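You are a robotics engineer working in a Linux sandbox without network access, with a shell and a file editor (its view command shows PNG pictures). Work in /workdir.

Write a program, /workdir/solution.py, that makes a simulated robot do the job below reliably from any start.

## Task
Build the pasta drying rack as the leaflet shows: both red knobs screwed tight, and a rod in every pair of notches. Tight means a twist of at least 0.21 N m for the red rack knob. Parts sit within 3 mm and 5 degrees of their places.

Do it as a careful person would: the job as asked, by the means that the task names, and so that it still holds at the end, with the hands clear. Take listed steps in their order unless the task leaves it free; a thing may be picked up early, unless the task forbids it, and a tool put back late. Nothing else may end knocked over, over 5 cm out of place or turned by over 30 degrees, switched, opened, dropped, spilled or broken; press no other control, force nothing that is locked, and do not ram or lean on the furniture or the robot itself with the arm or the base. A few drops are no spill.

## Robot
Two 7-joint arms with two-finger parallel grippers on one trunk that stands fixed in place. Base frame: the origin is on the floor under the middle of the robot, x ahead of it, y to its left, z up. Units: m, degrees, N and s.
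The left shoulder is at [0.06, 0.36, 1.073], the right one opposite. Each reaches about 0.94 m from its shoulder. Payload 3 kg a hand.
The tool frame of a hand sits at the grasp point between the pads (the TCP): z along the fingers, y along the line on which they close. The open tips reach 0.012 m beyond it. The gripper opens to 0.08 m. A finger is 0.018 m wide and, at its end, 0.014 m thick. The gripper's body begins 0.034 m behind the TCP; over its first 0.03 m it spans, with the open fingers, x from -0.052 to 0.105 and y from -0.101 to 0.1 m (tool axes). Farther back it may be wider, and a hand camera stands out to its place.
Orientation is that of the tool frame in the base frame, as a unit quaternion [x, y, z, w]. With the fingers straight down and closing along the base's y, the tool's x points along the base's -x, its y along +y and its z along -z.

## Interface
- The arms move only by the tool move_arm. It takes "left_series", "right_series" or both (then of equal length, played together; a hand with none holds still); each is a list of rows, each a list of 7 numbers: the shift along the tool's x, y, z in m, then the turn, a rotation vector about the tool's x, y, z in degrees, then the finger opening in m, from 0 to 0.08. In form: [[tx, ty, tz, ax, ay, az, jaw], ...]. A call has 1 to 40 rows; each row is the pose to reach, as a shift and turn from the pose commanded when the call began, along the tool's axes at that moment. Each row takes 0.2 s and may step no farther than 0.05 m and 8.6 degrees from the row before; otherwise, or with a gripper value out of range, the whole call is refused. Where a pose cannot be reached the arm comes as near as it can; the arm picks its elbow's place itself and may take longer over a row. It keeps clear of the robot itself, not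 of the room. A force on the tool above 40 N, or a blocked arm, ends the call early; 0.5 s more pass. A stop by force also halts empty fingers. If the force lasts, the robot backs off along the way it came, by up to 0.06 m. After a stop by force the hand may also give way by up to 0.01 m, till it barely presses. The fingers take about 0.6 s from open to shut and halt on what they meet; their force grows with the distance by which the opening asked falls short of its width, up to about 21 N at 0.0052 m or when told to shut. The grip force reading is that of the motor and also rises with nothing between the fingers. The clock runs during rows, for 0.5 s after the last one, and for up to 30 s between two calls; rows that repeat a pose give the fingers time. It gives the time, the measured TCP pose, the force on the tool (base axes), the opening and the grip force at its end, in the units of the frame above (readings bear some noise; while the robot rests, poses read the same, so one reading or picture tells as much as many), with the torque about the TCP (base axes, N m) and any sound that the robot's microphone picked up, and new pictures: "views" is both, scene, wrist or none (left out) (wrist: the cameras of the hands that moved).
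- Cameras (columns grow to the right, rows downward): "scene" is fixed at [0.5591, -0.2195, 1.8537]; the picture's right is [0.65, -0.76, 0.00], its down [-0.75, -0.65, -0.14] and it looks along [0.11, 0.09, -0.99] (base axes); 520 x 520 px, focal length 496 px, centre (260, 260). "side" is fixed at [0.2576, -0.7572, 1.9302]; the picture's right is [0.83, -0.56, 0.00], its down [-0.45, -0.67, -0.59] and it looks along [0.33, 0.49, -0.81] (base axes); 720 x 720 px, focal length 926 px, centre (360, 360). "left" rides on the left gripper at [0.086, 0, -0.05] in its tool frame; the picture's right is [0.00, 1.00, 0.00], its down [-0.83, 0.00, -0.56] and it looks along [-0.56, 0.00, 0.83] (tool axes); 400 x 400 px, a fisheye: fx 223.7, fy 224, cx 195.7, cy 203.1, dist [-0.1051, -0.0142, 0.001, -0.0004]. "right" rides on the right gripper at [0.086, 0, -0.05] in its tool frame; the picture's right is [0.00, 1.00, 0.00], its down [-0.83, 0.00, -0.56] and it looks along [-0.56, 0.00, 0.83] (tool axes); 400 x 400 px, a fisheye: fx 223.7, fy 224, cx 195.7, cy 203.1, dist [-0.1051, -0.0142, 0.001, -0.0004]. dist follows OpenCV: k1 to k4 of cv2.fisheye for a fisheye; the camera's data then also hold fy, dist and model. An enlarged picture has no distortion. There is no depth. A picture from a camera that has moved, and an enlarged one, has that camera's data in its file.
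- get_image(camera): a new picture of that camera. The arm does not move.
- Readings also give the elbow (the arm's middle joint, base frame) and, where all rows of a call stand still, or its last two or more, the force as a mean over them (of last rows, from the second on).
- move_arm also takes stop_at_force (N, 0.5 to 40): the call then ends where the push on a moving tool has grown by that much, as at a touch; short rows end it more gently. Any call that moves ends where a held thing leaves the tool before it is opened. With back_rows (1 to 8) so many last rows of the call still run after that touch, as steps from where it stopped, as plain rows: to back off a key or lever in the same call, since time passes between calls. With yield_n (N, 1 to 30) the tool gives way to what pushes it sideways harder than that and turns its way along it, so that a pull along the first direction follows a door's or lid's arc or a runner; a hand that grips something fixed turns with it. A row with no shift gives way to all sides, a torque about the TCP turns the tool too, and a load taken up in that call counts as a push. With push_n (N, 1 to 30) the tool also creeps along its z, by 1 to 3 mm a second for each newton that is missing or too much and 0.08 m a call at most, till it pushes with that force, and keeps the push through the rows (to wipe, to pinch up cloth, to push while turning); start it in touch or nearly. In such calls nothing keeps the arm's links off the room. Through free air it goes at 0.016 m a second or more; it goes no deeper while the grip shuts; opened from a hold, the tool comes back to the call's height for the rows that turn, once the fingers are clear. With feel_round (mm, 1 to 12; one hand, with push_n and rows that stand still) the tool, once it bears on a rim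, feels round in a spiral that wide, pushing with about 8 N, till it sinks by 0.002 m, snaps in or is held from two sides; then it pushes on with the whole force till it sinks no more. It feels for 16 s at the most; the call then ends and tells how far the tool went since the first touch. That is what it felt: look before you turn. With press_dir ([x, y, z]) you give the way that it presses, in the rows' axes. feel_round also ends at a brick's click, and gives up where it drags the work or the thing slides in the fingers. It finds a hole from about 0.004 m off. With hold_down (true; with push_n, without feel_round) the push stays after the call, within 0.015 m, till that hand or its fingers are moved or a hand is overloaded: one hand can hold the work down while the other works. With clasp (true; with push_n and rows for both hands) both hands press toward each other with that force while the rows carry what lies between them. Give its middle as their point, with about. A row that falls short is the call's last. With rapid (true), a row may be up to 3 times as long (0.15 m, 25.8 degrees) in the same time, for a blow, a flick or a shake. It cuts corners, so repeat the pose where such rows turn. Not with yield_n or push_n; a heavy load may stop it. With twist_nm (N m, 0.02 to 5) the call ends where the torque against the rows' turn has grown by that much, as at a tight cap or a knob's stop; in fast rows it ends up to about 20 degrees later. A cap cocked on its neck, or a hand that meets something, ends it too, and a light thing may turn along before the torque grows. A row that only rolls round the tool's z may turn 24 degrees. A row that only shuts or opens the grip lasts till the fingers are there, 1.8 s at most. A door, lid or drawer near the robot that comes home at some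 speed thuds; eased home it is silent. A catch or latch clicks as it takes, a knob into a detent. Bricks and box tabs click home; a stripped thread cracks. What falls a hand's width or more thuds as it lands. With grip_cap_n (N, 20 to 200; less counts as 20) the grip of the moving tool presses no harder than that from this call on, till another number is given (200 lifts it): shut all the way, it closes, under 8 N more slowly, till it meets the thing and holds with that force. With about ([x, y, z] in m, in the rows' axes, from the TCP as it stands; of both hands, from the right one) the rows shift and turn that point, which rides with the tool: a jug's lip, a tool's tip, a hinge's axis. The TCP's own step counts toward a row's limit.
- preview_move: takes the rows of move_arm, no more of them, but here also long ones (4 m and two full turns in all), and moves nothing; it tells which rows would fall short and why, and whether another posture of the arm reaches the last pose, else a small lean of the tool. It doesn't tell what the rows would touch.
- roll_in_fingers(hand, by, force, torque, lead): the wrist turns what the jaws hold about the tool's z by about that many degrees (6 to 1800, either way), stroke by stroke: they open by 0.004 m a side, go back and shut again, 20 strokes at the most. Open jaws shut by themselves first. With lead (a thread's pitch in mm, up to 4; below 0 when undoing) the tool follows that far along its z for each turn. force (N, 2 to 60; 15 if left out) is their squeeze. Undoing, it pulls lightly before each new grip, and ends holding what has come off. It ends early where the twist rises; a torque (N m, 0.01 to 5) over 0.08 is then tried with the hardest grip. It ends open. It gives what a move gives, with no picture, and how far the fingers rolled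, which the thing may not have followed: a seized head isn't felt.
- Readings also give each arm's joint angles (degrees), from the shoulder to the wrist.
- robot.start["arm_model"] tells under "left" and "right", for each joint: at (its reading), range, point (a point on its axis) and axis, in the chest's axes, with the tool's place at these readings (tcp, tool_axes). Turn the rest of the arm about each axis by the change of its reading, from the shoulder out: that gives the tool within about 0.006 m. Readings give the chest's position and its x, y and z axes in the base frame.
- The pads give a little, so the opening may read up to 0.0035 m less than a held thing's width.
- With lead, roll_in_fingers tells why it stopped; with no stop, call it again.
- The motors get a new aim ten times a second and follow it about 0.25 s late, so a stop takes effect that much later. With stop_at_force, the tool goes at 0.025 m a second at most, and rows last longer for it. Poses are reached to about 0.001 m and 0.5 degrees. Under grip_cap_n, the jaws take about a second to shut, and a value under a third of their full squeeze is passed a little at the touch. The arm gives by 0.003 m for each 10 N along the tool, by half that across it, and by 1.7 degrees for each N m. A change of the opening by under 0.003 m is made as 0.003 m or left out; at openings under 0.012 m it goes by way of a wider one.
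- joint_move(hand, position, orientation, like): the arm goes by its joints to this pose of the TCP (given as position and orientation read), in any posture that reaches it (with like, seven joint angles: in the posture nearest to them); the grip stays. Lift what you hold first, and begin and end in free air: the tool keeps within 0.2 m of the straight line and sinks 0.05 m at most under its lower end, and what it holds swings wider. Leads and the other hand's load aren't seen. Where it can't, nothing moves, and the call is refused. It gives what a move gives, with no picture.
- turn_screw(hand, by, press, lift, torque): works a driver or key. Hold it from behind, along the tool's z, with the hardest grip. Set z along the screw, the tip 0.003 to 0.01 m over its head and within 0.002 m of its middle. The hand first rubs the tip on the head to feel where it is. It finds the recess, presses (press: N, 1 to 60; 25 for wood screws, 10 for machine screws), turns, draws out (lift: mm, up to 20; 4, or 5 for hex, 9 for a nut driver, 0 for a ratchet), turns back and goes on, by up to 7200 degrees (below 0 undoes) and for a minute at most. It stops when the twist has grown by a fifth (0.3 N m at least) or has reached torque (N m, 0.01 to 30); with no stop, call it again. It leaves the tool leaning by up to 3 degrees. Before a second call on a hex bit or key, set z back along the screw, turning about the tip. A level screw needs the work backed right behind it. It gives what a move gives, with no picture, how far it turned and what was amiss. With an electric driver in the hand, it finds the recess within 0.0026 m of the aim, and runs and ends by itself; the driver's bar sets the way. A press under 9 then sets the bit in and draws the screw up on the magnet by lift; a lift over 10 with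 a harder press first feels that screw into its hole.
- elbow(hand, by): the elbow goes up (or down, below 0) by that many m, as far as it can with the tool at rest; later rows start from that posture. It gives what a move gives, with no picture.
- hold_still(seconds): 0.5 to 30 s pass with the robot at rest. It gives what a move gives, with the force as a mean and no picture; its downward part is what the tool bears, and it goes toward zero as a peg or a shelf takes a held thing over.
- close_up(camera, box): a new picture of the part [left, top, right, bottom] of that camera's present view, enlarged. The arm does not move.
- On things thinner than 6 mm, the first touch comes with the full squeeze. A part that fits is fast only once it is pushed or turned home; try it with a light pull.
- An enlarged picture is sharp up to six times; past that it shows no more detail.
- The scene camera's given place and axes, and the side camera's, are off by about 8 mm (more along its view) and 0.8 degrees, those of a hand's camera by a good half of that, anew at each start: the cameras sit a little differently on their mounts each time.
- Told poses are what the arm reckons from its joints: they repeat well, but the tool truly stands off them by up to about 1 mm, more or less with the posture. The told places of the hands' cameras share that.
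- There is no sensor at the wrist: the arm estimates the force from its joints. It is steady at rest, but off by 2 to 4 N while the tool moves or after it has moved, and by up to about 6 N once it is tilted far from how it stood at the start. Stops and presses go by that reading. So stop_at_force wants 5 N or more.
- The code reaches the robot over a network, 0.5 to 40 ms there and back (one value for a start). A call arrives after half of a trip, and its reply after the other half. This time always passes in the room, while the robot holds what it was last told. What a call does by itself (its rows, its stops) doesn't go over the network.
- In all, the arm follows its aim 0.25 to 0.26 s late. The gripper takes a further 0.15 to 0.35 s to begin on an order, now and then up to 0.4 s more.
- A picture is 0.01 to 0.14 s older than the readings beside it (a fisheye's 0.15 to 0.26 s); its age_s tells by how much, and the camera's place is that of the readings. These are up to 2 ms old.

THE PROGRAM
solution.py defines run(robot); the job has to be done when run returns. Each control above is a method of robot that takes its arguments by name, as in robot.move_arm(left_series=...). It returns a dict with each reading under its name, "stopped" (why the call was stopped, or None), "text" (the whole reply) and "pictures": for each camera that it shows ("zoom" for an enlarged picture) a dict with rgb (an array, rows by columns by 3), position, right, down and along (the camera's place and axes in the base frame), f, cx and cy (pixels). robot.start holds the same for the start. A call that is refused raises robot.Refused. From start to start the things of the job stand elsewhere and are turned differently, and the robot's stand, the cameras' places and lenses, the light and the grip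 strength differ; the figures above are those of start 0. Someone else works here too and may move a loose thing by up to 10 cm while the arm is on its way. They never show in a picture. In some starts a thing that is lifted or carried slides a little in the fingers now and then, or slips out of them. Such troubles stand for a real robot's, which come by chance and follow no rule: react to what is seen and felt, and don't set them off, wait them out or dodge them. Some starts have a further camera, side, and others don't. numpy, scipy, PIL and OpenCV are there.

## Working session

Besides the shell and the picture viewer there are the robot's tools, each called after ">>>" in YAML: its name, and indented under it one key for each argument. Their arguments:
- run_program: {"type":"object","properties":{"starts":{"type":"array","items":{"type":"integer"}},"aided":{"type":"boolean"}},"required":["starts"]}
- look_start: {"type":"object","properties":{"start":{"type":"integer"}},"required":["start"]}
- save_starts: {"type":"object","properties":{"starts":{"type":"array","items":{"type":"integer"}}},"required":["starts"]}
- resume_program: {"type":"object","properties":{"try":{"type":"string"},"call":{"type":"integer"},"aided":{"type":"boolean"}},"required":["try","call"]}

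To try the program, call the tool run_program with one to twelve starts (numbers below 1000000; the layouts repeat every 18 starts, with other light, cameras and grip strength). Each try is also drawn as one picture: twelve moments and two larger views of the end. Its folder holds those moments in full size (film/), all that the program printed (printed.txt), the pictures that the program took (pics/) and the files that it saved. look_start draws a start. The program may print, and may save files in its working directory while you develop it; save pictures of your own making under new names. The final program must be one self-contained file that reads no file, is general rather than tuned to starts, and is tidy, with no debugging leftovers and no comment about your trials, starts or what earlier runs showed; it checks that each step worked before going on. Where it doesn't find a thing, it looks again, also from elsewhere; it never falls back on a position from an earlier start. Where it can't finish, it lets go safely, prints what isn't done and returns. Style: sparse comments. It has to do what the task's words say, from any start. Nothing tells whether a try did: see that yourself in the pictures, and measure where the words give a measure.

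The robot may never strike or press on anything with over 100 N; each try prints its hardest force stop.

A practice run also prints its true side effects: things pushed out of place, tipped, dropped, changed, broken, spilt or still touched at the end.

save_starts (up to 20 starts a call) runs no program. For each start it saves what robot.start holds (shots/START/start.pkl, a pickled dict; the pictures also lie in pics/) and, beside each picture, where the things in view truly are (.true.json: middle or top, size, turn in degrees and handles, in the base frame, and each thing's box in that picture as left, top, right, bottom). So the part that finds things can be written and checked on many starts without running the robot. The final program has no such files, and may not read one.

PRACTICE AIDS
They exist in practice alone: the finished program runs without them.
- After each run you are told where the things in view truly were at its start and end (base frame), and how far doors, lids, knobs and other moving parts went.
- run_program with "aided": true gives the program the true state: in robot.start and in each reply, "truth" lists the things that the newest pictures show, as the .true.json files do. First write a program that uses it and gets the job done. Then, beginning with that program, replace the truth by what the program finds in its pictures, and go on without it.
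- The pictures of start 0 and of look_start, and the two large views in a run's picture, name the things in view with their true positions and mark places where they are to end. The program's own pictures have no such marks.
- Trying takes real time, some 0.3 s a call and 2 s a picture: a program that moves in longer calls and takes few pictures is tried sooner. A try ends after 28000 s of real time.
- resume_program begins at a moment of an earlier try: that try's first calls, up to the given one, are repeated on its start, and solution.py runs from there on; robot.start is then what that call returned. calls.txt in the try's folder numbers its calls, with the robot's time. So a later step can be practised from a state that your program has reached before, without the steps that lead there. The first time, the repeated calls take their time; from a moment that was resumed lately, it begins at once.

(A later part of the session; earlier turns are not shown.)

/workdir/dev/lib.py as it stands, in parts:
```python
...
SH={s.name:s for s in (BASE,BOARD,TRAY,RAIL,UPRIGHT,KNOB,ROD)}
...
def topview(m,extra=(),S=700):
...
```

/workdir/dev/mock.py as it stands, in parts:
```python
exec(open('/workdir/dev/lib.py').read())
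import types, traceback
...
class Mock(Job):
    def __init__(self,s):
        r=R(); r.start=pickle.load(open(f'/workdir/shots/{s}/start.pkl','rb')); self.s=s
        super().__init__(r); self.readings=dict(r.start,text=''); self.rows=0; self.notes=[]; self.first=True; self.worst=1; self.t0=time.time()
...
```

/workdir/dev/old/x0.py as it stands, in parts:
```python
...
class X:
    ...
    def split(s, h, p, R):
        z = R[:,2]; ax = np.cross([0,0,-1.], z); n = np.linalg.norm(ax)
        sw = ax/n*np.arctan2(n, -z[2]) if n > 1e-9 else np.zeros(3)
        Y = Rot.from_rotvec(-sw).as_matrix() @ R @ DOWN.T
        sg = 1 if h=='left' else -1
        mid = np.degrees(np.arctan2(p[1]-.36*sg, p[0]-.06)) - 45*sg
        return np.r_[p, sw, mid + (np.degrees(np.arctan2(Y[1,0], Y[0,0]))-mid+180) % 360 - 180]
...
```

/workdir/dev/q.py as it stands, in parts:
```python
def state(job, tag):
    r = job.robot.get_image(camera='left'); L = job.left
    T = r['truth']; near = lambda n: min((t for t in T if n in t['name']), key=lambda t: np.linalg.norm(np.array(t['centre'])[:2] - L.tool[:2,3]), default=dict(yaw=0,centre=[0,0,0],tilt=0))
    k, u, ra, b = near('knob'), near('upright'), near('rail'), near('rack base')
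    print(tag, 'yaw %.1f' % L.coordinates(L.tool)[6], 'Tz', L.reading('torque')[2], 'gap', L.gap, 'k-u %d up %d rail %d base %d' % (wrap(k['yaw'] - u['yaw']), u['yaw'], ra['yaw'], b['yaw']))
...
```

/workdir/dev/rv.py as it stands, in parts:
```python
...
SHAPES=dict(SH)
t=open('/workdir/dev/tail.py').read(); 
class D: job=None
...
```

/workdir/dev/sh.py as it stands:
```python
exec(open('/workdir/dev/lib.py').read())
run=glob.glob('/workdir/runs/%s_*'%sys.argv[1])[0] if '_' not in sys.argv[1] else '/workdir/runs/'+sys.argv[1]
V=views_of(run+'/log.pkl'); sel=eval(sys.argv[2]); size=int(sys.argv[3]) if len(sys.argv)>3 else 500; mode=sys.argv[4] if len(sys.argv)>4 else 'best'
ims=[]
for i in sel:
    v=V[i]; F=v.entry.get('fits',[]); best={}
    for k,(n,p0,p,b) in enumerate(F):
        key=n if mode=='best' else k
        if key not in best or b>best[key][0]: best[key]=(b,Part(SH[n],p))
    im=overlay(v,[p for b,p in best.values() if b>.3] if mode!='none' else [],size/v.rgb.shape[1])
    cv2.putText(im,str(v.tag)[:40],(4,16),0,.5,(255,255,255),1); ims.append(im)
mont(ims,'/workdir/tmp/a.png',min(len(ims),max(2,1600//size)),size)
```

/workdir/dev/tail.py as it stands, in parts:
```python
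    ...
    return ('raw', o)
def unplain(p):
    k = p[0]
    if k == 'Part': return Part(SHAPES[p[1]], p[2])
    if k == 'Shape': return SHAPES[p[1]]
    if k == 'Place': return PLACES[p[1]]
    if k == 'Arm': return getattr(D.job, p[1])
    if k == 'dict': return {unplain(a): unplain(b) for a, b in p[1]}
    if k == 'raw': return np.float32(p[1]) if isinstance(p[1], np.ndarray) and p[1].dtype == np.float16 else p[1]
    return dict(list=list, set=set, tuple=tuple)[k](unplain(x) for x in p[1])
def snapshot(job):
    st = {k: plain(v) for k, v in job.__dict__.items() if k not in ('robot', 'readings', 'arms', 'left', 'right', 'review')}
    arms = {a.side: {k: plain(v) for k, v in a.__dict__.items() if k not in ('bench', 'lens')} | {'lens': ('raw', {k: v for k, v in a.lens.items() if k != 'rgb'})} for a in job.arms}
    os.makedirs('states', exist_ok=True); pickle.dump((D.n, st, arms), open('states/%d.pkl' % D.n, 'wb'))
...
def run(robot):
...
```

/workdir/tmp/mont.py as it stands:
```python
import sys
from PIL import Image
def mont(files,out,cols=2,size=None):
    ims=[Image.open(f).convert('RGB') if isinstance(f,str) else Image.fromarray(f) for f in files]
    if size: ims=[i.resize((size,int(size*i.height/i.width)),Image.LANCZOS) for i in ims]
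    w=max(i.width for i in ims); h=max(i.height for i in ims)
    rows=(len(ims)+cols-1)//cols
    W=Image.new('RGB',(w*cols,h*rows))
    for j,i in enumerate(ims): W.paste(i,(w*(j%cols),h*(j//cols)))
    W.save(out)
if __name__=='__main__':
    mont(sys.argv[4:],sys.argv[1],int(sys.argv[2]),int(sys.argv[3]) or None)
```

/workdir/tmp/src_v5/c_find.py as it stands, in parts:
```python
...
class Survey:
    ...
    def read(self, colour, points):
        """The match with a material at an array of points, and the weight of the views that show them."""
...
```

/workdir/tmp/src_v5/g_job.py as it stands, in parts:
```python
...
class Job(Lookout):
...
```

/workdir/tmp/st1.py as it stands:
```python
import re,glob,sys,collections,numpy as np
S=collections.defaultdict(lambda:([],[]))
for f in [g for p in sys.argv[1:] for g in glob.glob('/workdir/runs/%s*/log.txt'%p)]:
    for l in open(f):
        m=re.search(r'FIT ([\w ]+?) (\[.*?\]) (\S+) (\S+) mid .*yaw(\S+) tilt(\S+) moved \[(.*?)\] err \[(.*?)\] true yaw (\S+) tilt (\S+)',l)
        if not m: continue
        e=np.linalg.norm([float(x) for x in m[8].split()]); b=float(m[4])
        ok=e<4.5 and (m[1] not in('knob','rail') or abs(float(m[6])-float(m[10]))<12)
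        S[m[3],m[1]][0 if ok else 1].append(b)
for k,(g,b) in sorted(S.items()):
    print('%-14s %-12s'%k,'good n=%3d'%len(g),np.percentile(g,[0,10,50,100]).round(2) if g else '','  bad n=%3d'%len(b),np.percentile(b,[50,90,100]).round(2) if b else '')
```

>>> run_program:
  starts: [8,9]
  aided: true

```text
start 8: the program ran to its end; ended at 1061 s after 661 calls; force stops 0; side effects: none; picture: runs/038_start8/film.png
truly, at the start (base frame, m): pasta rack base middle [0.766, -0.006, 0.755], turned -146.0 degrees; pasta rack upright middle [0.86, 0.263, 0.843], turned -88.0 degrees; notched rail middle [0.69, 0.445, 0.749], turned 95.0 degrees; pasta rack upright middle [0.79, 0.261, 0.843], turned -88.0 degrees; notched rail middle [0.773, 0.332, 0.765], turned -88.0 degrees; drying rod middle [0.666, -0.32, 0.76], turned 180.0 degrees; drying rod middle [0.694, -0.32, 0.76], turned 0.0 degrees; drying rod middle [0.726, -0.32, 0.76], turned 180.0 degrees; drying rod middle [0.756, -0.32, 0.76], turned 180.0 degrees; drying rod middle [0.786, -0.32, 0.76], turned 180.0 degrees; drying rod middle [0.816, -0.32, 0.76], turned 180.0 degrees; drying rod middle [0.844, -0.32, 0.76], turned 0.0 degrees; drying rod middle [0.876, -0.32, 0.76], turned 180.0 degrees; red rack knob middle [0.715, 0.184, 0.753], turned 139.0 degrees; red rack knob middle [0.654, 0.235, 0.767], turned 18.0 degrees; pasta rack parts board middle [0.773, 0.32, 0.752], turned -88.0 degrees
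truly, at the end (base frame, m): pasta rack base middle [0.72, 0.069, 0.755], turned -147.0 degrees; pasta rack upright middle [0.645, 0.02, 0.85], turned -149.0 degrees; notched rail middle [0.645, 0.02, 0.929], turned 34.0 degrees; pasta rack upright middle [0.795, 0.119, 0.85], turned -147.0 degrees; notched rail middle [0.795, 0.119, 0.929], turned -147.0 degrees; drying rod middle [0.78, -0.02, 0.934], turned 123.0 degrees; drying rod middle [0.766, 0.001, 0.934], turned -57.0 degrees; drying rod middle [0.661, 0.16, 0.934], turned 123.0 degrees; drying rod middle [0.675, 0.139, 0.934], turned 123.0 degrees; drying rod middle [0.689, 0.116, 0.934], turned 123.0 degrees; drying rod middle [0.751, 0.023, 0.934], turned 123.0 degrees; drying rod middle [0.704, 0.095, 0.934], turned 123.0 degrees; drying rod middle [0.737, 0.045, 0.934], turned 123.0 degrees; red rack knob middle [0.645, 0.02, 0.949], turned -129.0 degrees; red rack knob middle [0.795, 0.119, 0.949], turned -116.0 degrees; orange tea towel middle [0.718, -0.627, 0.761], its own corners [[0.66, -0.525, 0.741], [0.747, -0.556, 0.741], [0.809, -0.573, 0.741], [0.709, -0.737, 0.741]], 25% lying open
[661] the rack is built
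calls 661 views 97 real 1394

start 9: the program ran to its end; ended at 984 s after 589 calls; force stops 1, the hardest at 40 N; side effects: none; picture: runs/038_start9/film.png
truly, at the start (base frame, m): pasta rack base middle [0.781, -0.001, 0.755], turned 48.0 degrees; pasta rack upright middle [0.818, 0.253, 0.843], turned -95.0 degrees; notched rail middle [0.822, 0.434, 0.749], turned -98.0 degrees; pasta rack upright middle [0.748, 0.259, 0.843], turned -95.0 degrees; notched rail middle [0.638, 0.423, 0.765], turned 9.0 degrees; drying rod middle [0.665, -0.354, 0.76], turned -175.0 degrees; drying rod middle [0.694, -0.352, 0.76], turned 5.0 degrees; drying rod middle [0.725, -0.349, 0.76], turned -175.0 degrees; drying rod middle [0.755, -0.347, 0.76], turned -175.0 degrees; drying rod middle [0.785, -0.344, 0.76], turned -175.0 degrees; drying rod middle [0.814, -0.342, 0.76], turned -175.0 degrees; drying rod middle [0.843, -0.339, 0.76], turned 5.0 degrees; drying rod middle [0.874, -0.337, 0.76], turned -175.0 degrees; red rack knob middle [0.7, 0.254, 0.767], turned 32.0 degrees; red rack knob middle [0.644, 0.192, 0.751], turned 10.0 degrees; pasta rack parts board middle [0.738, 0.32, 0.752], turned -95.0 degrees
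truly, at the end (base frame, m): pasta rack base middle [0.723, 0.065, 0.755], turned 32.0 degrees; pasta rack upright middle [0.647, 0.017, 0.85], turned -58.0 degrees; notched rail middle [0.822, 0.434, 0.749], turned -98.0 degrees; pasta rack upright middle [0.799, 0.112, 0.85], turned -148.0 degrees; notched rail middle [0.799, 0.113, 0.929], turned 32.0 degrees; drying rod middle [0.665, -0.354, 0.76], turned -175.0 degrees; drying rod middle [0.694, -0.352, 0.76], turned 5.0 degrees; drying rod middle [0.725, -0.349, 0.76], turned -175.0 degrees; drying rod middle [0.755, -0.347, 0.76], turned -175.0 degrees; drying rod middle [0.785, -0.344, 0.76], turned -175.0 degrees; drying rod middle [0.814, -0.342, 0.76], turned -175.0 degrees; drying rod middle [0.843, -0.339, 0.76], turned 5.0 degrees; drying rod middle [0.874, -0.337, 0.76], turned -175.0 degrees; red rack knob middle [0.576, -0.045, 0.751], turned 38.0 degrees; red rack knob middle [0.672, -0.14, 0.751], turned -141.0 degrees; rod board middle [0.769, -0.345, 0.752], turned -85.0 degrees
[132] setback: the knob is not where it was
[316] setback: no rail can be taken
[382] setback: no rail can be taken
[449] setback: no rail can be taken
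[518] setback: no rail can be taken
[589] setback: no rail can be taken
halted
calls 589 views 136 real 1036
```

```bash
cd /workdir; grep -n "^==\|PRINT\|STOPPED" runs/038_start9/log.txt | grep -v "advance call" | cut -c1-170 | head -50; grep "THING" runs/038_start9/log.txt | grep -v " rod " | tail -9
```

```text
3:== let_go call 2 real 1 []
4:== review call 2 real 1 []
102:   STOPPED: stopped in row 7 (left hand): the force on the tool changed by as much as was asked; the commanded pose now lies on the row's line, as far along as the to
244:== set_aside call 70 real 121 ['knob[0.6436 0.1925 0.7517]']
279:== set_aside call 90 real 161 ['knob[0.6291 0.0978 0.7539]']
308:== push_base call 113 real 203 []
319:== push_base call 121 real 227 []
329:== push_base call 128 real 241 []
330:== set_aside call 128 real 241 ['knob[0.6479 0.1457 0.7539]']
336:== SETBACK in set_aside the knob is not where it was
337:== SETBACK in advance the knob is not where it was
338:PRINT setback: the knob is not where it was
339:== let_go call 132 real 250 []
342:== review call 134 real 252 []
371:== inspect_rack call 159 real 284 []
617:== push_base call 189 real 356 []
618:== set_aside call 189 real 357 ['knob[0.6481 0.1441 0.751 ]']
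643:== push_base call 208 real 390 []
644:== mount call 208 real 391 ['place1']
676:== push_base call 234 real 430 []
677:== mount call 234 real 430 ['place0']
711:== push_base call 262 real 471 []
712:== mount call 262 real 471 ['place3']
746:== push_base call 290 real 519 []
747:== mount call 290 real 519 ['place2']
748:== set_aside call 290 real 519 ['rail[0.8223 0.4341 0.7492]']
749:== slide call 290 real 519 ['rail[0.8223 0.4341 0.7492]']
750:== set_aside call 290 real 519 ['knob[0.6995 0.2536 0.7674]']
825:== SETBACK in advance no rail can be taken
826:PRINT setback: no rail can be taken
827:== let_go call 316 real 572 []
830:== review call 318 real 577 []
856:== inspect_rack call 340 real 602 []
972:== push_base call 362 real 646 []
973:== mount call 362 real 646 ['place2']
974:== set_aside call 362 real 646 ['rail[0.8221 0.4339 0.7495]']
975:== slide call 362 real 646 ['rail[0.8221 0.4339 0.7495]']
976:== set_aside call 362 real 646 ['knob[ 0.5981 -0.0683  0.7507]']
1059:== SETBACK in advance no rail can be taken
1060:PRINT setback: no rail can be taken
1061:== let_go call 382 real 677 []
1064:== review call 384 real 681 []
1090:== inspect_rack call 406 real 711 []
1229:== push_base call 428 real 763 []
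1230:== mount call 428 real 763 ['place2']
1231:== set_aside call 428 real 763 ['rail[0.8224 0.4335 0.7493]']
1232:== slide call 428 real 763 ['rail[0.8224 0.4335 0.7493]']
1233:== set_aside call 428 real 763 ['knob[ 0.624  -0.1403  0.7508]']
1253:   STOPPED: stopped in row 7 (right hand): the force on the tool passed its limit at 40 N (the readings are from after the stop); the commanded pose is now the measu
1262:== SETBACK in advance no rail can be taken
   THING knob [ 0.5995 -0.1168  0.7505] yaw1.8 tilt0.3
   THING base [0.7234 0.0652 0.7555] yaw32.1 tilt0.0
   THING parts board [0.738  0.3202 0.7528] yaw-4.5 tilt0.0
   THING upright [0.6471 0.0174 0.8508] yaw32.1 tilt0.0
   THING upright [0.7997 0.1129 0.8508] yaw32.1 tilt0.0
   THING rail [0.7997 0.1129 0.9295] yaw122.1 tilt0.0
   THING rail [0.8222 0.4339 0.7494] yaw172.5 tilt0.3
   THING knob [ 0.576  -0.0444  0.7507] yaw0.9 tilt0.7
   THING knob [ 0.6004 -0.1632  0.7505] yaw-0.7 tilt0.6
```

```bash
cd /workdir; grep -n "^==\|PRINT" runs/038_start8/log.txt | grep -v "advance call" | cut -c1-130 | head -40; python tmp/st1.py 038 2>&1 | tail -40
```

```text
3:== let_go call 2 real 1 []
4:== review call 2 real 1 []
167:== set_aside call 67 real 110 ['knob[0.7135 0.1832 0.7544]']
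194:== set_aside call 88 real 149 ['knob[0.6959 0.5321 0.7544]']
224:== push_base call 111 real 190 []
235:== push_base call 119 real 209 []
236:== mount call 119 real 210 ['place1']
266:== push_base call 143 real 248 []
267:== mount call 143 real 248 ['place0']
299:== push_base call 169 real 288 []
300:== mount call 169 real 288 ['place3']
331:== push_base call 194 real 333 []
332:== mount call 194 real 333 ['place2']
333:== set_aside call 194 real 333 ['rail[0.6899 0.4434 0.7488]']
334:== slide call 194 real 333 ['rail[0.6899 0.4434 0.7488]']
373:== push_base call 208 real 352 []
374:== mount call 208 real 352 ['place2']
375:== set_aside call 208 real 352 ['rail[0.69   0.4456 0.7492]']
376:== slide call 208 real 352 ['rail[0.69   0.4456 0.7492]']
417:== push_base call 224 real 376 []
418:== mount call 224 real 376 ['place2']
450:== push_base call 250 real 430 []
451:== mount call 250 real 430 ['place5']
479:== screw call 270 real 464 ['place5']
572:== push_base call 349 real 760 []
573:== mount call 349 real 760 ['place4']
601:== screw call 369 real 795 ['place4']
686:== push_base call 440 real 1054 []
687:== square call 440 real 1054 ['place3']
705:== push_base call 452 real 1070 []
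706:== square call 452 real 1070 ['place2']
735:== push_base call 473 real 1100 []
736:== mount call 473 real 1100 ['place6']
773:== push_base call 497 real 1135 []
774:== mount call 497 real 1135 ['place7']
805:== push_base call 518 real 1169 []
806:== mount call 518 real 1169 ['place13']
838:== push_base call 540 real 1202 []
839:== mount call 540 real 1202 ['place12']
877:== push_base call 564 real 1240 []
check_knob     knob         good n=  2 [0.97 0.97 0.97 0.97]   bad n=  0 
check_load     knob         good n= 14 [0.83 0.91 0.94 0.97]   bad n=  0 
check_load     rail         good n=  6 [0.88 0.9  0.92 0.92]   bad n=  0 
check_load     rod          good n= 17 [0.72 0.78 0.88 0.94]   bad n=  4 [0.56 0.63 0.65]
check_load     upright      good n=  8 [0.84 0.85 0.89 0.95]   bad n=  0 
check_target   base         good n=  4 [0.87 0.87 0.88 0.91]   bad n=  0 
check_target   rail         good n= 10 [0.82 0.84 0.88 0.93]   bad n=  0 
check_target   upright      good n=  3 [0.78 0.78 0.79 0.83]   bad n=  0 
confirm        knob         good n= 12 [0.81 0.92 0.93 0.96]   bad n=  1 [0.71 0.71 0.71]
confirm        rail         good n=  5 [0.9  0.9  0.94 0.95]   bad n=  0 
confirm        rod          good n=  8 [0.92 0.92 0.93 0.95]   bad n=  0 
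confirm        upright      good n=  4 [0.82 0.83 0.86 0.88]   bad n=  0 
examine        knob         good n=116 [0.34 0.84 0.88 0.95]   bad n=561 [0.5  0.58 0.91]
examine        rail         good n= 73 [0.71 0.85 0.89 0.94]   bad n= 93 [0.56 0.7  0.84]
find           knob         good n= 19 [0.49 0.62 0.91 0.98]   bad n= 49 [0.56 0.65 0.75]
find           rail         good n= 10 [0.8  0.82 0.86 0.92]   bad n= 12 [0.56 0.75 0.78]
find           rod          good n= 56 [0.85 0.91 0.94 0.97]   bad n=  0 
find           upright      good n=  6 [0.77 0.78 0.82 0.93]   bad n=  2 [0.31 0.35 0.36]
find_slab      base         good n=  7 [0.78 0.79 0.81 0.87]   bad n=  6 [0.57 0.76 0.81]
find_stud      upright      good n=  2 [0.79 0.8  0.86 0.92]   bad n=  0 
in_notches     rod          good n= 16 [0.64 0.78 0.87 0.93]   bad n=  0 
measure_base   base         good n=  3 [0.91 0.91 0.92 0.95]   bad n=  0 
rack_view      base         good n= 20 [0.74 0.86 0.9  0.95]   bad n=  0 
sight          knob         good n=  2 [0.87 0.88 0.9  0.92]   bad n=  4 [0.39 0.4  0.4 ]
sight          rail         good n= 31 [0.75 0.8  0.84 0.91]   bad n=  4 [0.22 0.24 0.24]
sight          upright      good n= 10 [0.58 0.65 0.76 0.91]   bad n=  2 [0.2 0.2 0.2]
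```

```bash
cd /workdir; sed -n 334,417p runs/038_start8/log.txt | grep -v "FIT\|LOOK" | sed 's/ q [-0-9 ]*$//; s/ T \[[^]]*\]//' | cut -c1-190; sed -n 1233,1261p runs/038_start9/log.txt | sed 's/ q [-0-9 ]*$//; s/ T \[[^]]*\]//' | cut -c1-190 | tail -16
```

```text
== slide call 194 real 333 ['rail[0.6899 0.4434 0.7488]']
195 t302 move L 13 travel<slide<fill_one  [0.6881 0.4445 0.8409] yaw5.0 sl0 F [0.5, -0.7, 0.0] gap 0.0356 0.0
196 t303 hold L 0 rest<confirm<slide<fill_one  [0.6889 0.4434 0.8406] yaw5.0 sl0 F [0.4, -0.5, -0.6] gap 0.0356 0.1
198 t305 move L 1 grip<slide<fill_one  [0.6889 0.4434 0.8406] yaw5.0 sl0 F [0.4, -0.5, -0.5] gap 0.0 34.9
199 t306 move L 3 slide<fill_one  [0.6891 0.4431 0.7773] yaw5.2 sl0 F [-0.2, 0.4, -0.1] gap 0.0 34.7
200 t307 move L 5 lower<slide<fill_one {'stop_at_force': 6} [0.6898 0.4438 0.7706] yaw5.0 sl0 F [0.6, -0.6, -0.3] gap 0.0 34.2
   >> stopped in row 5 (left hand): the force on the tool changed by as much as was asked; the commanded pose now lies on the row's line, as far along as the tool got
   STOPPED: stopped in row 5 (left hand): the force on the tool changed by as much as was asked; the commanded pose now lies on the row's line, as far along as the tool got
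201 t310 move L 11 slide<fill_one {'stop_at_force': 15} [0.6892 0.4738 0.7703] yaw5.0 sl0 F [0.0, -1.3, 0.2] gap 0.0 34.7
202 t312 move L 5 slide<fill_one  [0.689  0.4733 0.8101] yaw5.0 sl0 F [-0.6, 1.4, -1.4] gap 0.0 35.0
203 t313 move L 4 travel<view_of<examine<follow  [0.6742 0.4789 0.9343] yaw0.1 sl17 F [-0.8, -0.1, -1.1] gap 0.0797 0.0
204 t314 hold L 0 rest<view_of<examine<follow  [0.6742 0.4787 0.9341] yaw0.1 sl17 F [-0.7, -0.2, -0.8] gap 0.0797 0.1
206 t317 move L 10 travel<view_of<examine<follow  [0.6523 0.3888 0.9216] yaw59.8 sl0 F [-0.2, 0.4, -0.5] gap 0.0797 0.0
207 t318 hold L 0 rest<view_of<examine<follow  [0.6523 0.3889 0.9216] yaw59.5 sl1 F [-0.1, 0.5, -0.4] gap 0.0797 0.1
== advance call 208 real 352 []
== push_base call 208 real 352 []
== mount call 208 real 352 ['place2']
== set_aside call 208 real 352 ['rail[0.69   0.4456 0.7492]']
== slide call 208 real 352 ['rail[0.69   0.4456 0.7492]']
209 t324 move L 16 travel<slide<fill_one  [0.6279 0.6202 1.0928] yaw-60.1 sl0 F [0.8, 0.7, -0.3] gap 0.0356 0.0
210 t326 join L 0 unwind<travel<slide<fill_one {'hand': 'left', 'position': [0.6279, 0.6202, 1.0928], 'orientation': [0.501, 0.866, 0.003, 0.002], 'like': [-25, 12, 0, 98, 0, 68, -85]} [0.62
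211 t329 move L 9 travel<slide<fill_one  [0.6905 0.4461 0.8405] yaw5.2 sl0 F [-0.8, 0.6, 0.1] gap 0.0356 0.0
212 t330 hold L 0 rest<confirm<slide<fill_one  [0.6904 0.4465 0.8405] yaw4.9 sl0 F [-1.0, 0.7, -0.1] gap 0.0356 0.1
214 t331 move L 1 grip<slide<fill_one  [0.6904 0.4464 0.8405] yaw4.9 sl0 F [-1.0, 0.7, 0.0] gap 0.0 34.8
215 t332 move L 3 slide<fill_one  [0.6897 0.4455 0.778 ] yaw5.0 sl0 F [0.2, 0.6, -0.1] gap 0.0 34.9
216 t334 move L 5 lower<slide<fill_one {'stop_at_force': 6} [0.6897 0.4459 0.7707] yaw5.0 sl0 F [-0.2, 0.3, -0.3] gap 0.0 34.7
   >> stopped in row 5 (left hand): the force on the tool changed by as much as was asked; the commanded pose now lies on the row's line, as far along as the tool got
   STOPPED: stopped in row 5 (left hand): the force on the tool changed by as much as was asked; the commanded pose now lies on the row's line, as far along as the tool got
217 t336 move L 10 slide<fill_one {'stop_at_force': 15} [0.6894 0.4758 0.7707] yaw4.9 sl0 F [0.1, -0.3, 1.3] gap 0.0 34.8
218 t338 move L 5 slide<fill_one  [0.6896 0.4756 0.8105] yaw4.9 sl0 F [-0.6, 0.3, -1.4] gap 0.0 34.5
219 t339 move L 4 travel<view_of<examine<follow  [0.6754 0.4816 0.9344] yaw0.3 sl17 F [-0.6, 0.7, -0.4] gap 0.0799 0.2
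220 t340 hold L 0 rest<view_of<examine<follow  [0.6753 0.4814 0.9347] yaw0.3 sl17 F [-0.7, 0.9, 0.0] gap 0.0799 0.0
222 t344 move L 14 travel<view_of<examine<follow  [0.6844 0.3886 0.9215] yaw90.2 sl0 F [0.0, 0.4, 0.0] gap 0.0799 0.1
223 t345 hold L 0 rest<view_of<examine<follow  [0.6844 0.3886 0.9217] yaw90.0 sl0 F [0.3, 0.5, 0.0] gap 0.0799 0.1
== advance call 224 real 376 []
== push_base call 224 real 376 []
   FIT knob [98] check_load 0.95 mid [ 0.5996 -0.1163  0.7868] yaw-76.6 tilt0.4 moved [ 0.  -0.1 -0.5 -0.2  0.2 -0. ] err [-0.4 -0.3 -0.2] true yaw -1.0 tilt 0
440 t736 move R 3 settle<bring<put_down<set_aside  [ 0.6001 -0.1156  0.7772] yaw54.8 sl0 F [0.5, 0.8, 0.4] gap 0.0278 28.0
441 t737 move R 2 settle<bring<put_down<set_aside  [ 0.6002 -0.1154  0.7764] yaw54.8 sl0 F [0.5, 0.7, 0.1] gap 0.0278 27.9
442 t738 move R 2 settle<bring<put_down<set_aside  [ 0.5999 -0.1166  0.7773] yaw55.3 sl1 F [0.4, 0.7, 0.1] gap 0.0278 27.5
443 t739 move R 2 settle<bring<put_down<set_aside  [ 0.5997 -0.1156  0.7762] yaw54.8 sl0 F [0.8, 0.8, 0.1] gap 0.0278 28.0
444 t741 move R 7 lower<put_down<set_aside<fill_one {'stop_at_force': 6} [ 0.5996 -0.1164  0.7565] yaw54.8 sl0 F [0.4, 0.6, 1.1] gap 0.0278 27.5
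   >> stopped in row 7 (right hand): the force on the tool passed its limit at 40 N (the readings are from after the stop); the commanded pose is now the measured one
   STOPPED: stopped in row 7 (right hand): the force on the tool passed its limit at 40 N (the readings are from after the stop); the commanded pose is now the measured one
445 t742 move R 1 grip<release<put_down<set_aside  [ 0.5996 -0.1165  0.7564] yaw54.8 sl0 F [0.5, 0.2, 0.3] gap 0.0387 0.0
446 t744 move R 7 release<put_down<set_aside<fill_one  [ 0.6    -0.1167  0.8266] yaw54.8 sl0 F [-0.6, 0.5, 0.5] gap 0.0387 0.1
447 t746 move R 1 travel<view_of<examine<follow  [ 0.5938 -0.1319  0.8514] yaw60.0 sl0 F [0.4, 0.2, 0.4] gap 0.0797 0.1
448 t747 hold R 0 rest<view_of<examine<follow  [ 0.5938 -0.1319  0.8513] yaw60.0 sl0 F [0.4, 0.2, 0.4] gap 0.0797 0.0
449 LOOK 99 view_of<examine<follow<set_aside f922
   FIT knob [99] examine 0.91 mid [ 0.5995 -0.117   0.751 ] yaw-76.5 tilt0.2 moved [ 0.1 -1.7 -0.1  0.2  0.6  0.6] err [-0.5 -0.  -0. ] true yaw -2.0 tilt 0
   FIT knob [99] examine 0.89 mid [ 0.5995 -0.117   0.751 ] yaw-76.1 tilt0.5 moved [-0.  -0.   0.   0.1  0.2  0.4] err [-0.5 -0.   0. ] true yaw -2.0 tilt 0
   FIT knob [99] examine 0.91 mid [ 0.5995 -0.1171  0.7511] yaw-0.9 tilt0.3 moved [-0.  -0.1 -0.2  0.2  0.3 -0.9] err [-0.5 -0.1  0.1] true yaw -2.0 tilt 0
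```

```bash
cd /workdir; sed -n 40,60p dev/lib.py; ls dev; cat > dev/state.py <<'EOF'
# load(run, call) -> job restored from a dev snapshot, with readings from the nearest log line
exec(open('/workdir/dev/lib.py').read())
import types
_t=open('/workdir/dev/tail.py').read()
SHAPES=dict(SH); 
class D: job=None
exec(_t[_t.index('def unplain'):_t.index('def snapshot')])
def load(run,call):
    s=int(run.split('start')[1])%18
    r=types.SimpleNamespace(start=pickle.load(open(f'/workdir/shots/{s}/start.pkl','rb')),Refused=Exception)
    job=D.job=Job(r); n,st,arms=pickle.load(open(f'/workdir/runs/{run}/states/{call}.pkl','rb'))
    job.__dict__.update({k:unplain(v) for k,v in st.items()})
    for a in job.arms: a.__dict__.update({k:unplain(v) for k,v in arms[a.side].items()})
    return job
EOF
cat > tmp/t.py <<'EOF'
exec(open('/workdir/dev/state.py').read())
ims=[topview(load('038_start9',c)) for c in (70,290)]+[topview(load('038_start8',194))]
cv2.imwrite('tmp/a.png',np.vstack(ims))
EOF
python tmp/t.py
```

```text
        g=px(GRID[m.ground>0]); ok=(g[:,0]>=0)&(g[:,0]<im.shape[1])&(g[:,1]>=0)&(g[:,1]<im.shape[0]); g=g[ok]
        mk=np.zeros(im.shape[:2],np.uint8); mk[g[:,1],g[:,0]]=1; im[cv2.dilate(mk,np.ones((2,2)))>0]=(225,215,170)
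    col=dict(**{'shaded wood':(200,130,50)},wood=(220,150,70),dark=(90,70,60),stained=(140,110,90),brown=(110,50,30),red=(230,20,20))
    for t in sorted(list(m.things()),key=lambda t:t.high[2]):
        for s in t.shape.solids: cv2.fillConvexPoly(im,cv2.convexHull(px(apply(t.pose,s.points))),col[t.shape.colour])
    for t in extra: cv2.polylines(im,[cv2.convexHull(px(t.corners))],True,(0,0,255),1)
    for a in m.arms: cv2.circle(im,tuple(map(int,px(a.shoulder)[0])),int(.78*S),(0,150,0),1)
    return im
drag.py
lg.sh
lib.py
mk.sh
mock.py
old
push.py
q.py
rv.py
sh.py
sub.py
tail.py
```

View /workdir/tmp/a.png

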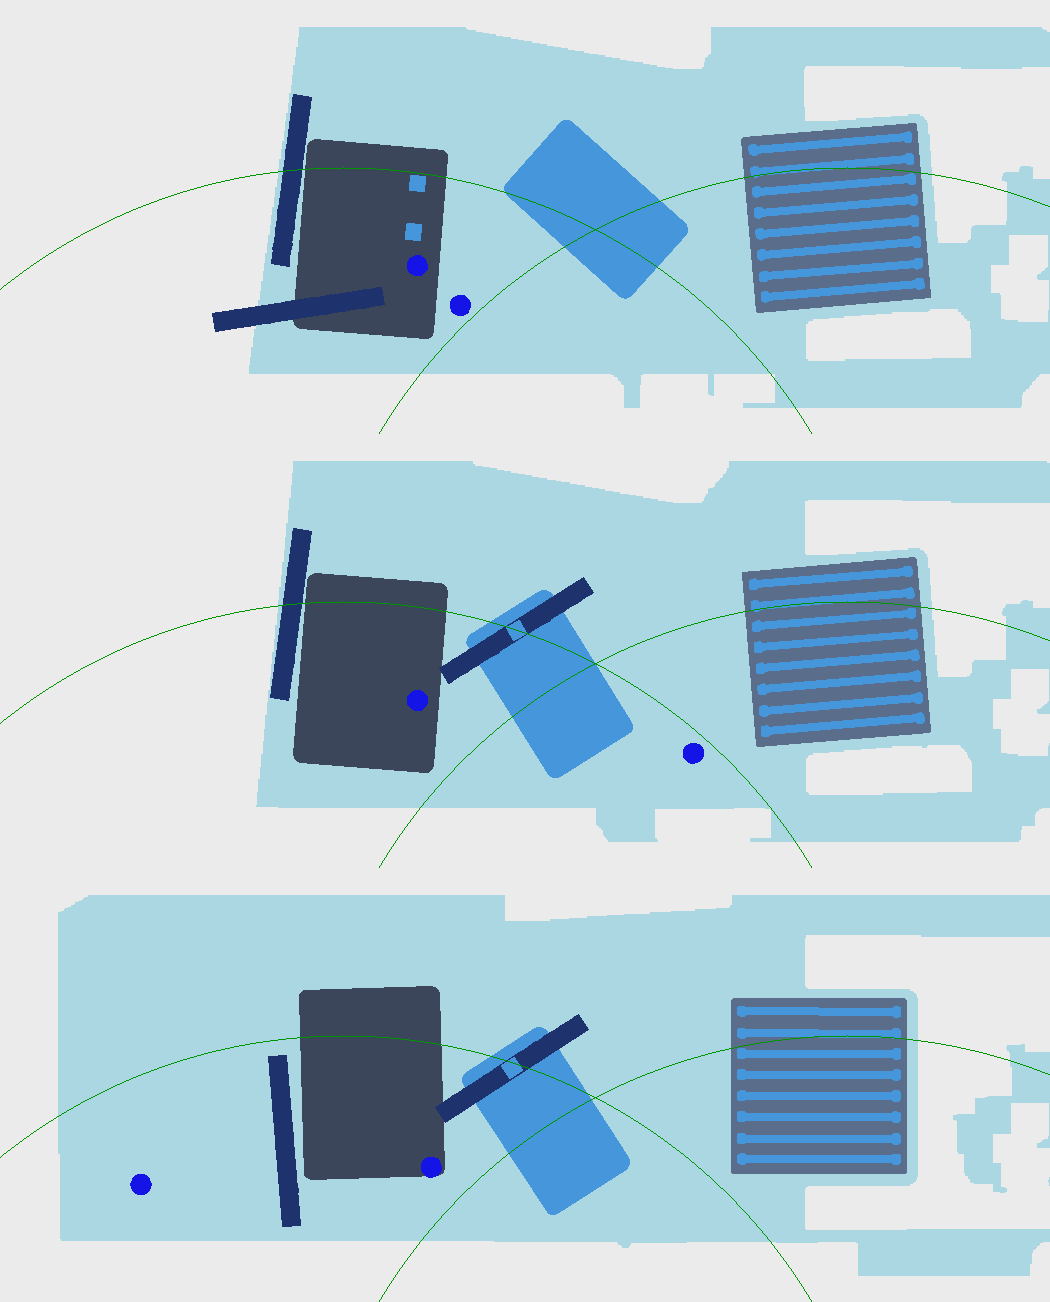

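```bash
cd /workdir; cat src/c_find.py
```

```text
# ---------------------------------------------------------------- finding things

CELL = 0.002
GRID = np.stack(np.meshgrid(np.arange(0.48, 1.06, CELL), np.arange(-0.86, 0.86, CELL), indexing="ij"), axis=-1)


def band(values, low, high, soft):
    return np.clip((values - low) / soft + 0.5, 0, 1) * np.clip((high - values) / soft + 0.5, 0, 1)


def sample(image, spots):
    spots = np.float32(spots).clip(-9, 9999)
    return cv2.remap(image, spots[..., 0], spots[..., 1], cv2.INTER_LINEAR)


def read_plan(plan, points):
    return sample(plan, (points[None, :, 1::-1] - GRID[0, 0, ::-1]) / CELL)[0]


def uncovered(view, screens):
    """Weights for a picture's pixels: none behind screens, most where it looks straight down."""
    rows, columns = np.indices(view.rgb.shape[:2])
    rays = unit(np.dstack([columns - view.centre[0], rows - view.centre[1], np.full(rows.shape, view.f)]))
    weights = np.float32((-rays @ view.camera[2, :3]).clip(0) ** 8)
    for screen in [*view.screens, *screens]:
        for solid in screen.shape.solids:
            hull = cv2.convexHull(np.int32(view.project(apply(screen.pose, solid.points)).clip(-9999, 9999).round()))
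            cv2.fillConvexPoly(weights, hull, 0)
            cv2.polylines(weights, [hull], True, 0, 3)
    return weights


def colour_maps(view, table):
    """How well each pixel matches each material, judged against the colour of the table."""
    red, green, blue = np.moveaxis(np.log(cv2.GaussianBlur(np.float32(view.rgb), (0, 0), 0.7) + 6), 2, 0)
    tones = np.dstack([red - green, green - blue, green])
    spots = view.project(np.dstack([GRID[::3, ::3], np.full(GRID[::3, ::3].shape[:2], table)]))
    usual = sample(tones, spots)[sample(uncovered(view, ()), spots) > 0.05]
    usual = likely = usual[usual[:, 2] > np.percentile(usual[:, 2], 35)]
    likely = likely[likely[:, 1] - likely[:, 0] > np.percentile(likely[:, 1] - likely[:, 0], 60)]
    tone = np.median(likely, axis=0)
    for _ in range(5):
        tone = np.average(usual, axis=0, weights=np.exp(-(((usual - tone) / (0.04, 0.08, 0.4)) ** 2).sum(axis=1)) + 1e-9)
    redness, yellowness, brightness = np.moveaxis(np.float32(tones - tone), 2, 0)
    return {"table": band(redness, -0.07, 0.11, 0.04) * band(yellowness, -0.13, 0.5, 0.06),
            "stained": band(redness, 0.07, 9, 0.06),
            "wood": band(redness, 0.06, 0.5, 0.06) * band(yellowness, -0.05, 9, 0.1) * band(brightness, -0.45, 9, 0.4),
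            "shaded wood": band(redness, 0.06, 0.6, 0.06) * band(brightness, -1.1, 9, 0.5),
            "dark": band(redness, 0.06, 0.3, 0.06) * band(brightness, -9, -0.4, 0.3),
            "brown": band(redness, 0.27, 0.7, 0.14) * band(brightness, -9, -0.4, 0.3),
            "red": band(redness, 0.55, 9, 0.3) * band(yellowness, -9, 0.12, 0.15)}


class Survey:
    """The table from above, put together from wide pictures."""

    def __init__(self, views, table):
        self.views, self.table = views, table
        self.maps = [colour_maps(view, table) for view in views]
        self.weights = [uncovered(view, ()) for view in views]

    def without(self, parts):
        """The same survey, blind where these parts show."""
        survey = copy.copy(self)
        survey.weights = [uncovered(view, parts) for view in self.views]
        return survey

    def read(self, colour, points):
        """The match with a material at an array of points, and the weight of the views that show them."""
        total = weight = 0
        for view, maps, weights in zip(self.views, self.maps, self.weights):
            spots = view.project(points)
            here = sample(weights, spots)
            total, weight = total + here * sample(maps[colour], spots), weight + here
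        return total / (weight + 1e-4), weight

    def plan(self, colour, z):
        match, weight = self.read(colour, np.dstack([GRID, np.full(GRID.shape[:2], z)]))
        return np.float32(np.where(weight > 1e-3, match, 0.3))

    def likeness(self, part):
        """How much of the part shows in its own colour."""
        points = apply(part.pose, part.shape.middle + (part.shape.cover - part.shape.middle) * 0.6)
        match, weight = self.read("shaded wood" if part.standing else part.shape.colour, points[None])
        return match[weight > 1e-3].mean() if (weight > 1e-3).any() else 0.0

    def bars(self, colour, z, length, width, count):
        """Places (x, y, yaw) where a rectangle of this material stands out most."""
        plan, rim = self.plan(colour, z), np.clip(width / 2, 0.008, 0.014)
        reach = int(np.hypot(length / 2 + rim, width / 2 + rim) / CELL) + 1
        offsets = np.stack(np.mgrid[-reach:reach + 1, -reach:reach + 1], axis=-1) * CELL
        yaws = np.arange(0, 180, 2.5) if length > 0.1 else [0.0]
        best, which = np.full(plan.shape, -1.0), np.zeros(plan.shape)
        for yaw in yaws:
            beyond = (np.abs(offsets @ turn(z=yaw)[:2, :2]) - (length / 2, width / 2)).max(axis=2)
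            inside = band(beyond, -0.02, 0, CELL) + 0.3 * band(beyond, -9, -0.02, CELL)
            outside = band(beyond, 0.002, 0.002 + rim, CELL)
            score = cv2.filter2D(plan, -1, np.float32(inside / inside.sum() - 0.7 * outside / outside.sum()))
            which, best = np.where(score > best, yaw, which), np.maximum(score, best)
        return self.peaks(best, which, length, width, count)

    def posts(self, count):
        """Places where something slim and wooden stands."""
        grid = GRID[::2, ::2]
        total = weight = 0
        for (view, maps, weights), rise in itertools.product(zip(self.views, self.maps, self.weights), (0.05, 0.1, 0.15)):
            points = np.dstack([grid, np.full(grid.shape[:2], self.table + 0.02 + rise)])
            aside = 0.022 * unit(np.cross(points - view.eye, UP))
            middle, left, right = (sample(maps["shaded wood"], view.project(points + k * aside)) for k in (0, -1, 1))
            here = np.float32(sample(weights, view.project(points)) > 0.01)
            total, weight = total + here * (middle - 0.3 * (left + right)), weight + here
        score = cv2.resize(np.float32(total / (weight + 1.5)), GRID.shape[1::-1])
        return self.peaks(cv2.GaussianBlur(score, (0, 0), 2), np.zeros(score.shape), 0.03, 0.03, count)

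    @staticmethod
    def peaks(score, yaws, length, width, count):
        found = []
        while len(found) < count and score.max() > 0.12:
            cell = np.unravel_index(score.argmax(), score.shape)
            found.append((*GRID[cell], yaws[cell]))
            away = np.abs((GRID - GRID[cell]) @ turn(z=yaws[cell])[:2, :2])
            score = np.where((away < (0.6 * length + 0.006, 0.6 * width + 0.006)).all(axis=2), -1, score)
        return found

    def brink(self, slabs):
        """For each cell, how far it lies within the table's edges: the clearest long lines round the slabs."""
        points = np.dstack([GRID, np.full(GRID.shape[:2], self.table)])
        total = weight = 0
        for view, weights in zip(self.views, self.weights):
            here, colours = cv2.erode(sample(weights, view.project(points)), np.ones((7, 7))), view.colours(points)
            change = np.hypot(*(np.linalg.norm(np.roll(colours, 2, axis) - np.roll(colours, -2, axis), axis=2)
                                for axis in (0, 1)))
            total, weight = total + here * change.clip(max=0.5), weight + here
        change = np.float32(total / (weight + 1e-3))
        corners = np.vstack([slab.corners for slab in slabs])[:, :2]
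        middle, inside = corners.mean(axis=0), np.ones(change.shape)
        for side, span, nearest in (180, 0.5, -0.05), (90, 0.15, 0.03), (-90, 0.15, 0.03):
            lines = []
            for yaw in side + np.arange(-10, 10, 0.25):
                outward, along = turn(z=yaw)[:2, :2].T
                offsets = ((corners - middle) @ outward).max() + np.arange(nearest, 0.5, CELL)
                spots = middle + offsets[:, None, None] * outward + np.linspace(-span, span, 100)[:, None] * along
                clarity = sample(change, (spots - GRID[0, 0])[..., ::-1] / CELL).mean(axis=1)
                lines.append((clarity.max(), offsets[clarity.argmax()], *outward))
            clarity, offset, *outward = max(lines)
            if clarity > 0.2:
                inside = np.minimum(inside, offset - (GRID - middle) @ outward)
        return np.float32(inside)

    def ground(self, parts, brink):
        """For each cell, how far it lies within the part of the table that is bare but for these parts."""
        bare = np.uint8(self.plan("table", self.table) > 0.5)
        for part in parts:
            cells = np.vstack([(part.corners[:, :2] - GRID[0, 0])[:, ::-1] / CELL + way for way in ring(7, 0, 8)[:, :2]])
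            cv2.fillConvexPoly(bare, cv2.convexHull(np.int32(cells)), 1)
        bare = cv2.morphologyEx(cv2.medianBlur(bare, 5), cv2.MORPH_CLOSE, np.ones((21, 21)), borderValue=0)
        return np.minimum(cv2.distanceTransform(np.pad(bare, 1), cv2.DIST_L2, 5)[1:-1, 1:-1] * CELL, brink)


def table_height(views):
    """The height at which neighbouring wide views agree best."""
    textures = []
    for view in views:
        grey = np.log(np.float32(view.rgb).mean(axis=2) + 12)
        detail = cv2.GaussianBlur(grey, (0, 0), 2) - cv2.GaussianBlur(grey, (0, 0), 8)
        textures.append(detail.clip(-0.04, 0.04) * (uncovered(view, ()) > 0))

    def agreement(z):
        points = np.dstack([GRID[::3, ::3], np.full(GRID[::3, ::3].shape[:2], z)])
        seen = [sample(texture, view.project(points)) for view, texture in zip(views, textures)]
        pairs = [(a[a * b != 0], b[a * b != 0]) for a, b in itertools.pairwise(seen)]
        return sum(a @ b / (np.linalg.norm(a) * np.linalg.norm(b) + 1e-9) for a, b in pairs)

    return max(views[0].eye[2] - np.arange(0.24, 0.56, 0.004), key=agreement)


def red_middle(view, point):
    """Where the red patch nearest to a point lies, at that point's height."""
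    red, green, _ = np.moveaxis(np.log(cv2.GaussianBlur(np.float32(view.rgb), (0, 0), 1.5) + 6), 2, 0)
    _, _, sizes, middles = cv2.connectedComponentsWithStats(np.uint8(red - green > 0.85))
    least = (0.012 * view.f / np.linalg.norm(point - view.eye)) ** 2
    middles = middles[1:][sizes[1:, cv2.CC_STAT_AREA] > least]
    if not len(middles):
        return point
    middle = middles[np.linalg.norm(middles - view.project(point), axis=1).argmin()]
    ray = view.camera[:3, :3] @ np.r_[middle - view.centre, view.f]
    return view.eye + ray * (point[2] - view.eye[2]) / ray[2]
```

```bash
cd /workdir; python dev/sh.py 038_start9 "[3,4,5,6]" 480 none; cat dev/rv.py
```

```text
exec(open('/workdir/dev/lib.py').read())
import re
SHAPES=dict(SH)
t=open('/workdir/dev/tail.py').read(); 
class D: job=None
exec(t[t.index('def unplain'):t.index('def snapshot')])
KEY={'upright':UPRIGHT,'notched rail':RAIL,'knob':KNOB,'drying rod':ROD}
def truths(views):
    T=[]
    for v in views:
        for t in v.entry['truth'] or []:
            for k,s in KEY.items():
                if k in t['name'] and not any(s is o and np.linalg.norm(np.subtract(c,t['centre']))<.004 for o,c,_ in T): T.append((s,np.array(t['centre']),t))
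    return T
class Off(Job):
    def sweep(self): return [(None,v) for v in self.V[:7]]
    def rack_view(self,arm):
        v=self.V[7]; self.base,b=fit(self.base,[v],(0.003,0.003,0,0,0,1.5),screens=self.rack); return v
    def view_of(self,*a,**k): return self.V[8]
    def inspect_rack(self):
        if 'rack_view' not in self.V[7].tag: return self.V[6],[]
        r=super().inspect_rack(); self.notes.append('filled%s strays%d'%([PLACES.index(p) for p in self.filled],len(r[1]))); return r
    def err(self,part):
        return min([np.linalg.norm(c-part.middle) for s,c,_ in self.T if s is part.shape],default=1)
    def examine(self,part):
        e=self.err(part); self.notes.append('%s%s%.0f'%(part.shape.name[:3],'~' if e<.02 else '!',e*1e3)+('@%.2f,%.2f'%tuple(part.middle[:2]) if e>.02 else ''))
        if e>.02: self.forget(part)
if os.environ.get('S'):
    _bf=best_fit
    def best_fit(group,views,*a,**k):
        p,b=_bf(group,views,*a,**k); f=sys._getframe(1)
        if p.shape.name==os.environ['S'] and 'survey' in f.f_locals: print('  ',len(group),p.middle.round(3),'tilt%.0f b%.2f like%.2f err%.0f'%(p.tilt,b,f.f_locals['survey'].likeness(p),D.job.err(p)*1e3),'T'*f.f_locals.get('thorough',0))
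        return p,b
for run in sys.argv[1:]:
    d='/workdir/runs/'+run; V=views_of(d+'/log.pkl'); L=open(d+'/log.txt').read()
    if run<'038':
        b=truth_of(int(run.split('start')[1]))['pasta rack base'][0]
        for side in 'left','right':
            W=[v for v in V if v.entry['side']==side]; cal=[v for v in W if 'calibrate' in v.tag][:3]
            m=solve_mount(Part(BASE,flat(*b['centre'][:2],.7705,b['yaw'])),cal,[v for v in V[:7] if v in W],cal[0].mount,0)[0]
            for v in W: v.camera=v.tool@m
    calls=[int(c) for c in re.findall(r'== review call (\d+)',L)]; first=None
    for n,c in enumerate(calls):
        if os.environ.get('R') and n!=int(os.environ['R']): continue
        i=next((i for i,v in enumerate(V) if 'sweep' in v.tag and int(v.tag.split()[0].split('/')[1])>c),None)
        if i is None or len(V)<i+9: continue
        job=D.job=Off.__new__(Off); job.left=job.right=None
        st=pickle.load(open(d+'/states/%d.pkl'%c,'rb'))[1]; job.__dict__.update({k:unplain(v) for k,v in st.items()})
        job.V,job.notes,job.T=V[i:i+9],[],truths(V[i:i+9])
        job.phantoms=[]
        if n==0:
            job.table=.7405; job.calibrated=True; job.base=job.find_slab(Survey(job.V[:7],.7405),BASE)
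        else:
            job.board,job.tray=first if first and not os.environ.get('FRESH') else (None,None)
            job.loose=[p for p in job.loose if job.err(p)<.02]
        t0=time.time()
        try: job.review()
        except Setback as e: job.notes.append(str(e))
        first=first or (job.board,job.tray)
        bad=['%s%.0f'%(p.shape.name[:3],job.err(p)*1e3) for p in job.loose if job.err(p)>.004]
        print(run,c,'%.0fs'%(time.time()-t0),'board',job.board.middle[:2].round(3),'%.0f'%heading(job.board.pose[:3,0]),'tray',job.tray.middle[:2].round(3),'%.0f'%heading(job.tray.pose[:3,0]),' '.join(job.notes),'| missing',{s.name:job.missing(s) for s in KEY.values() if job.missing(s)},'off',bad,flush=True)
```

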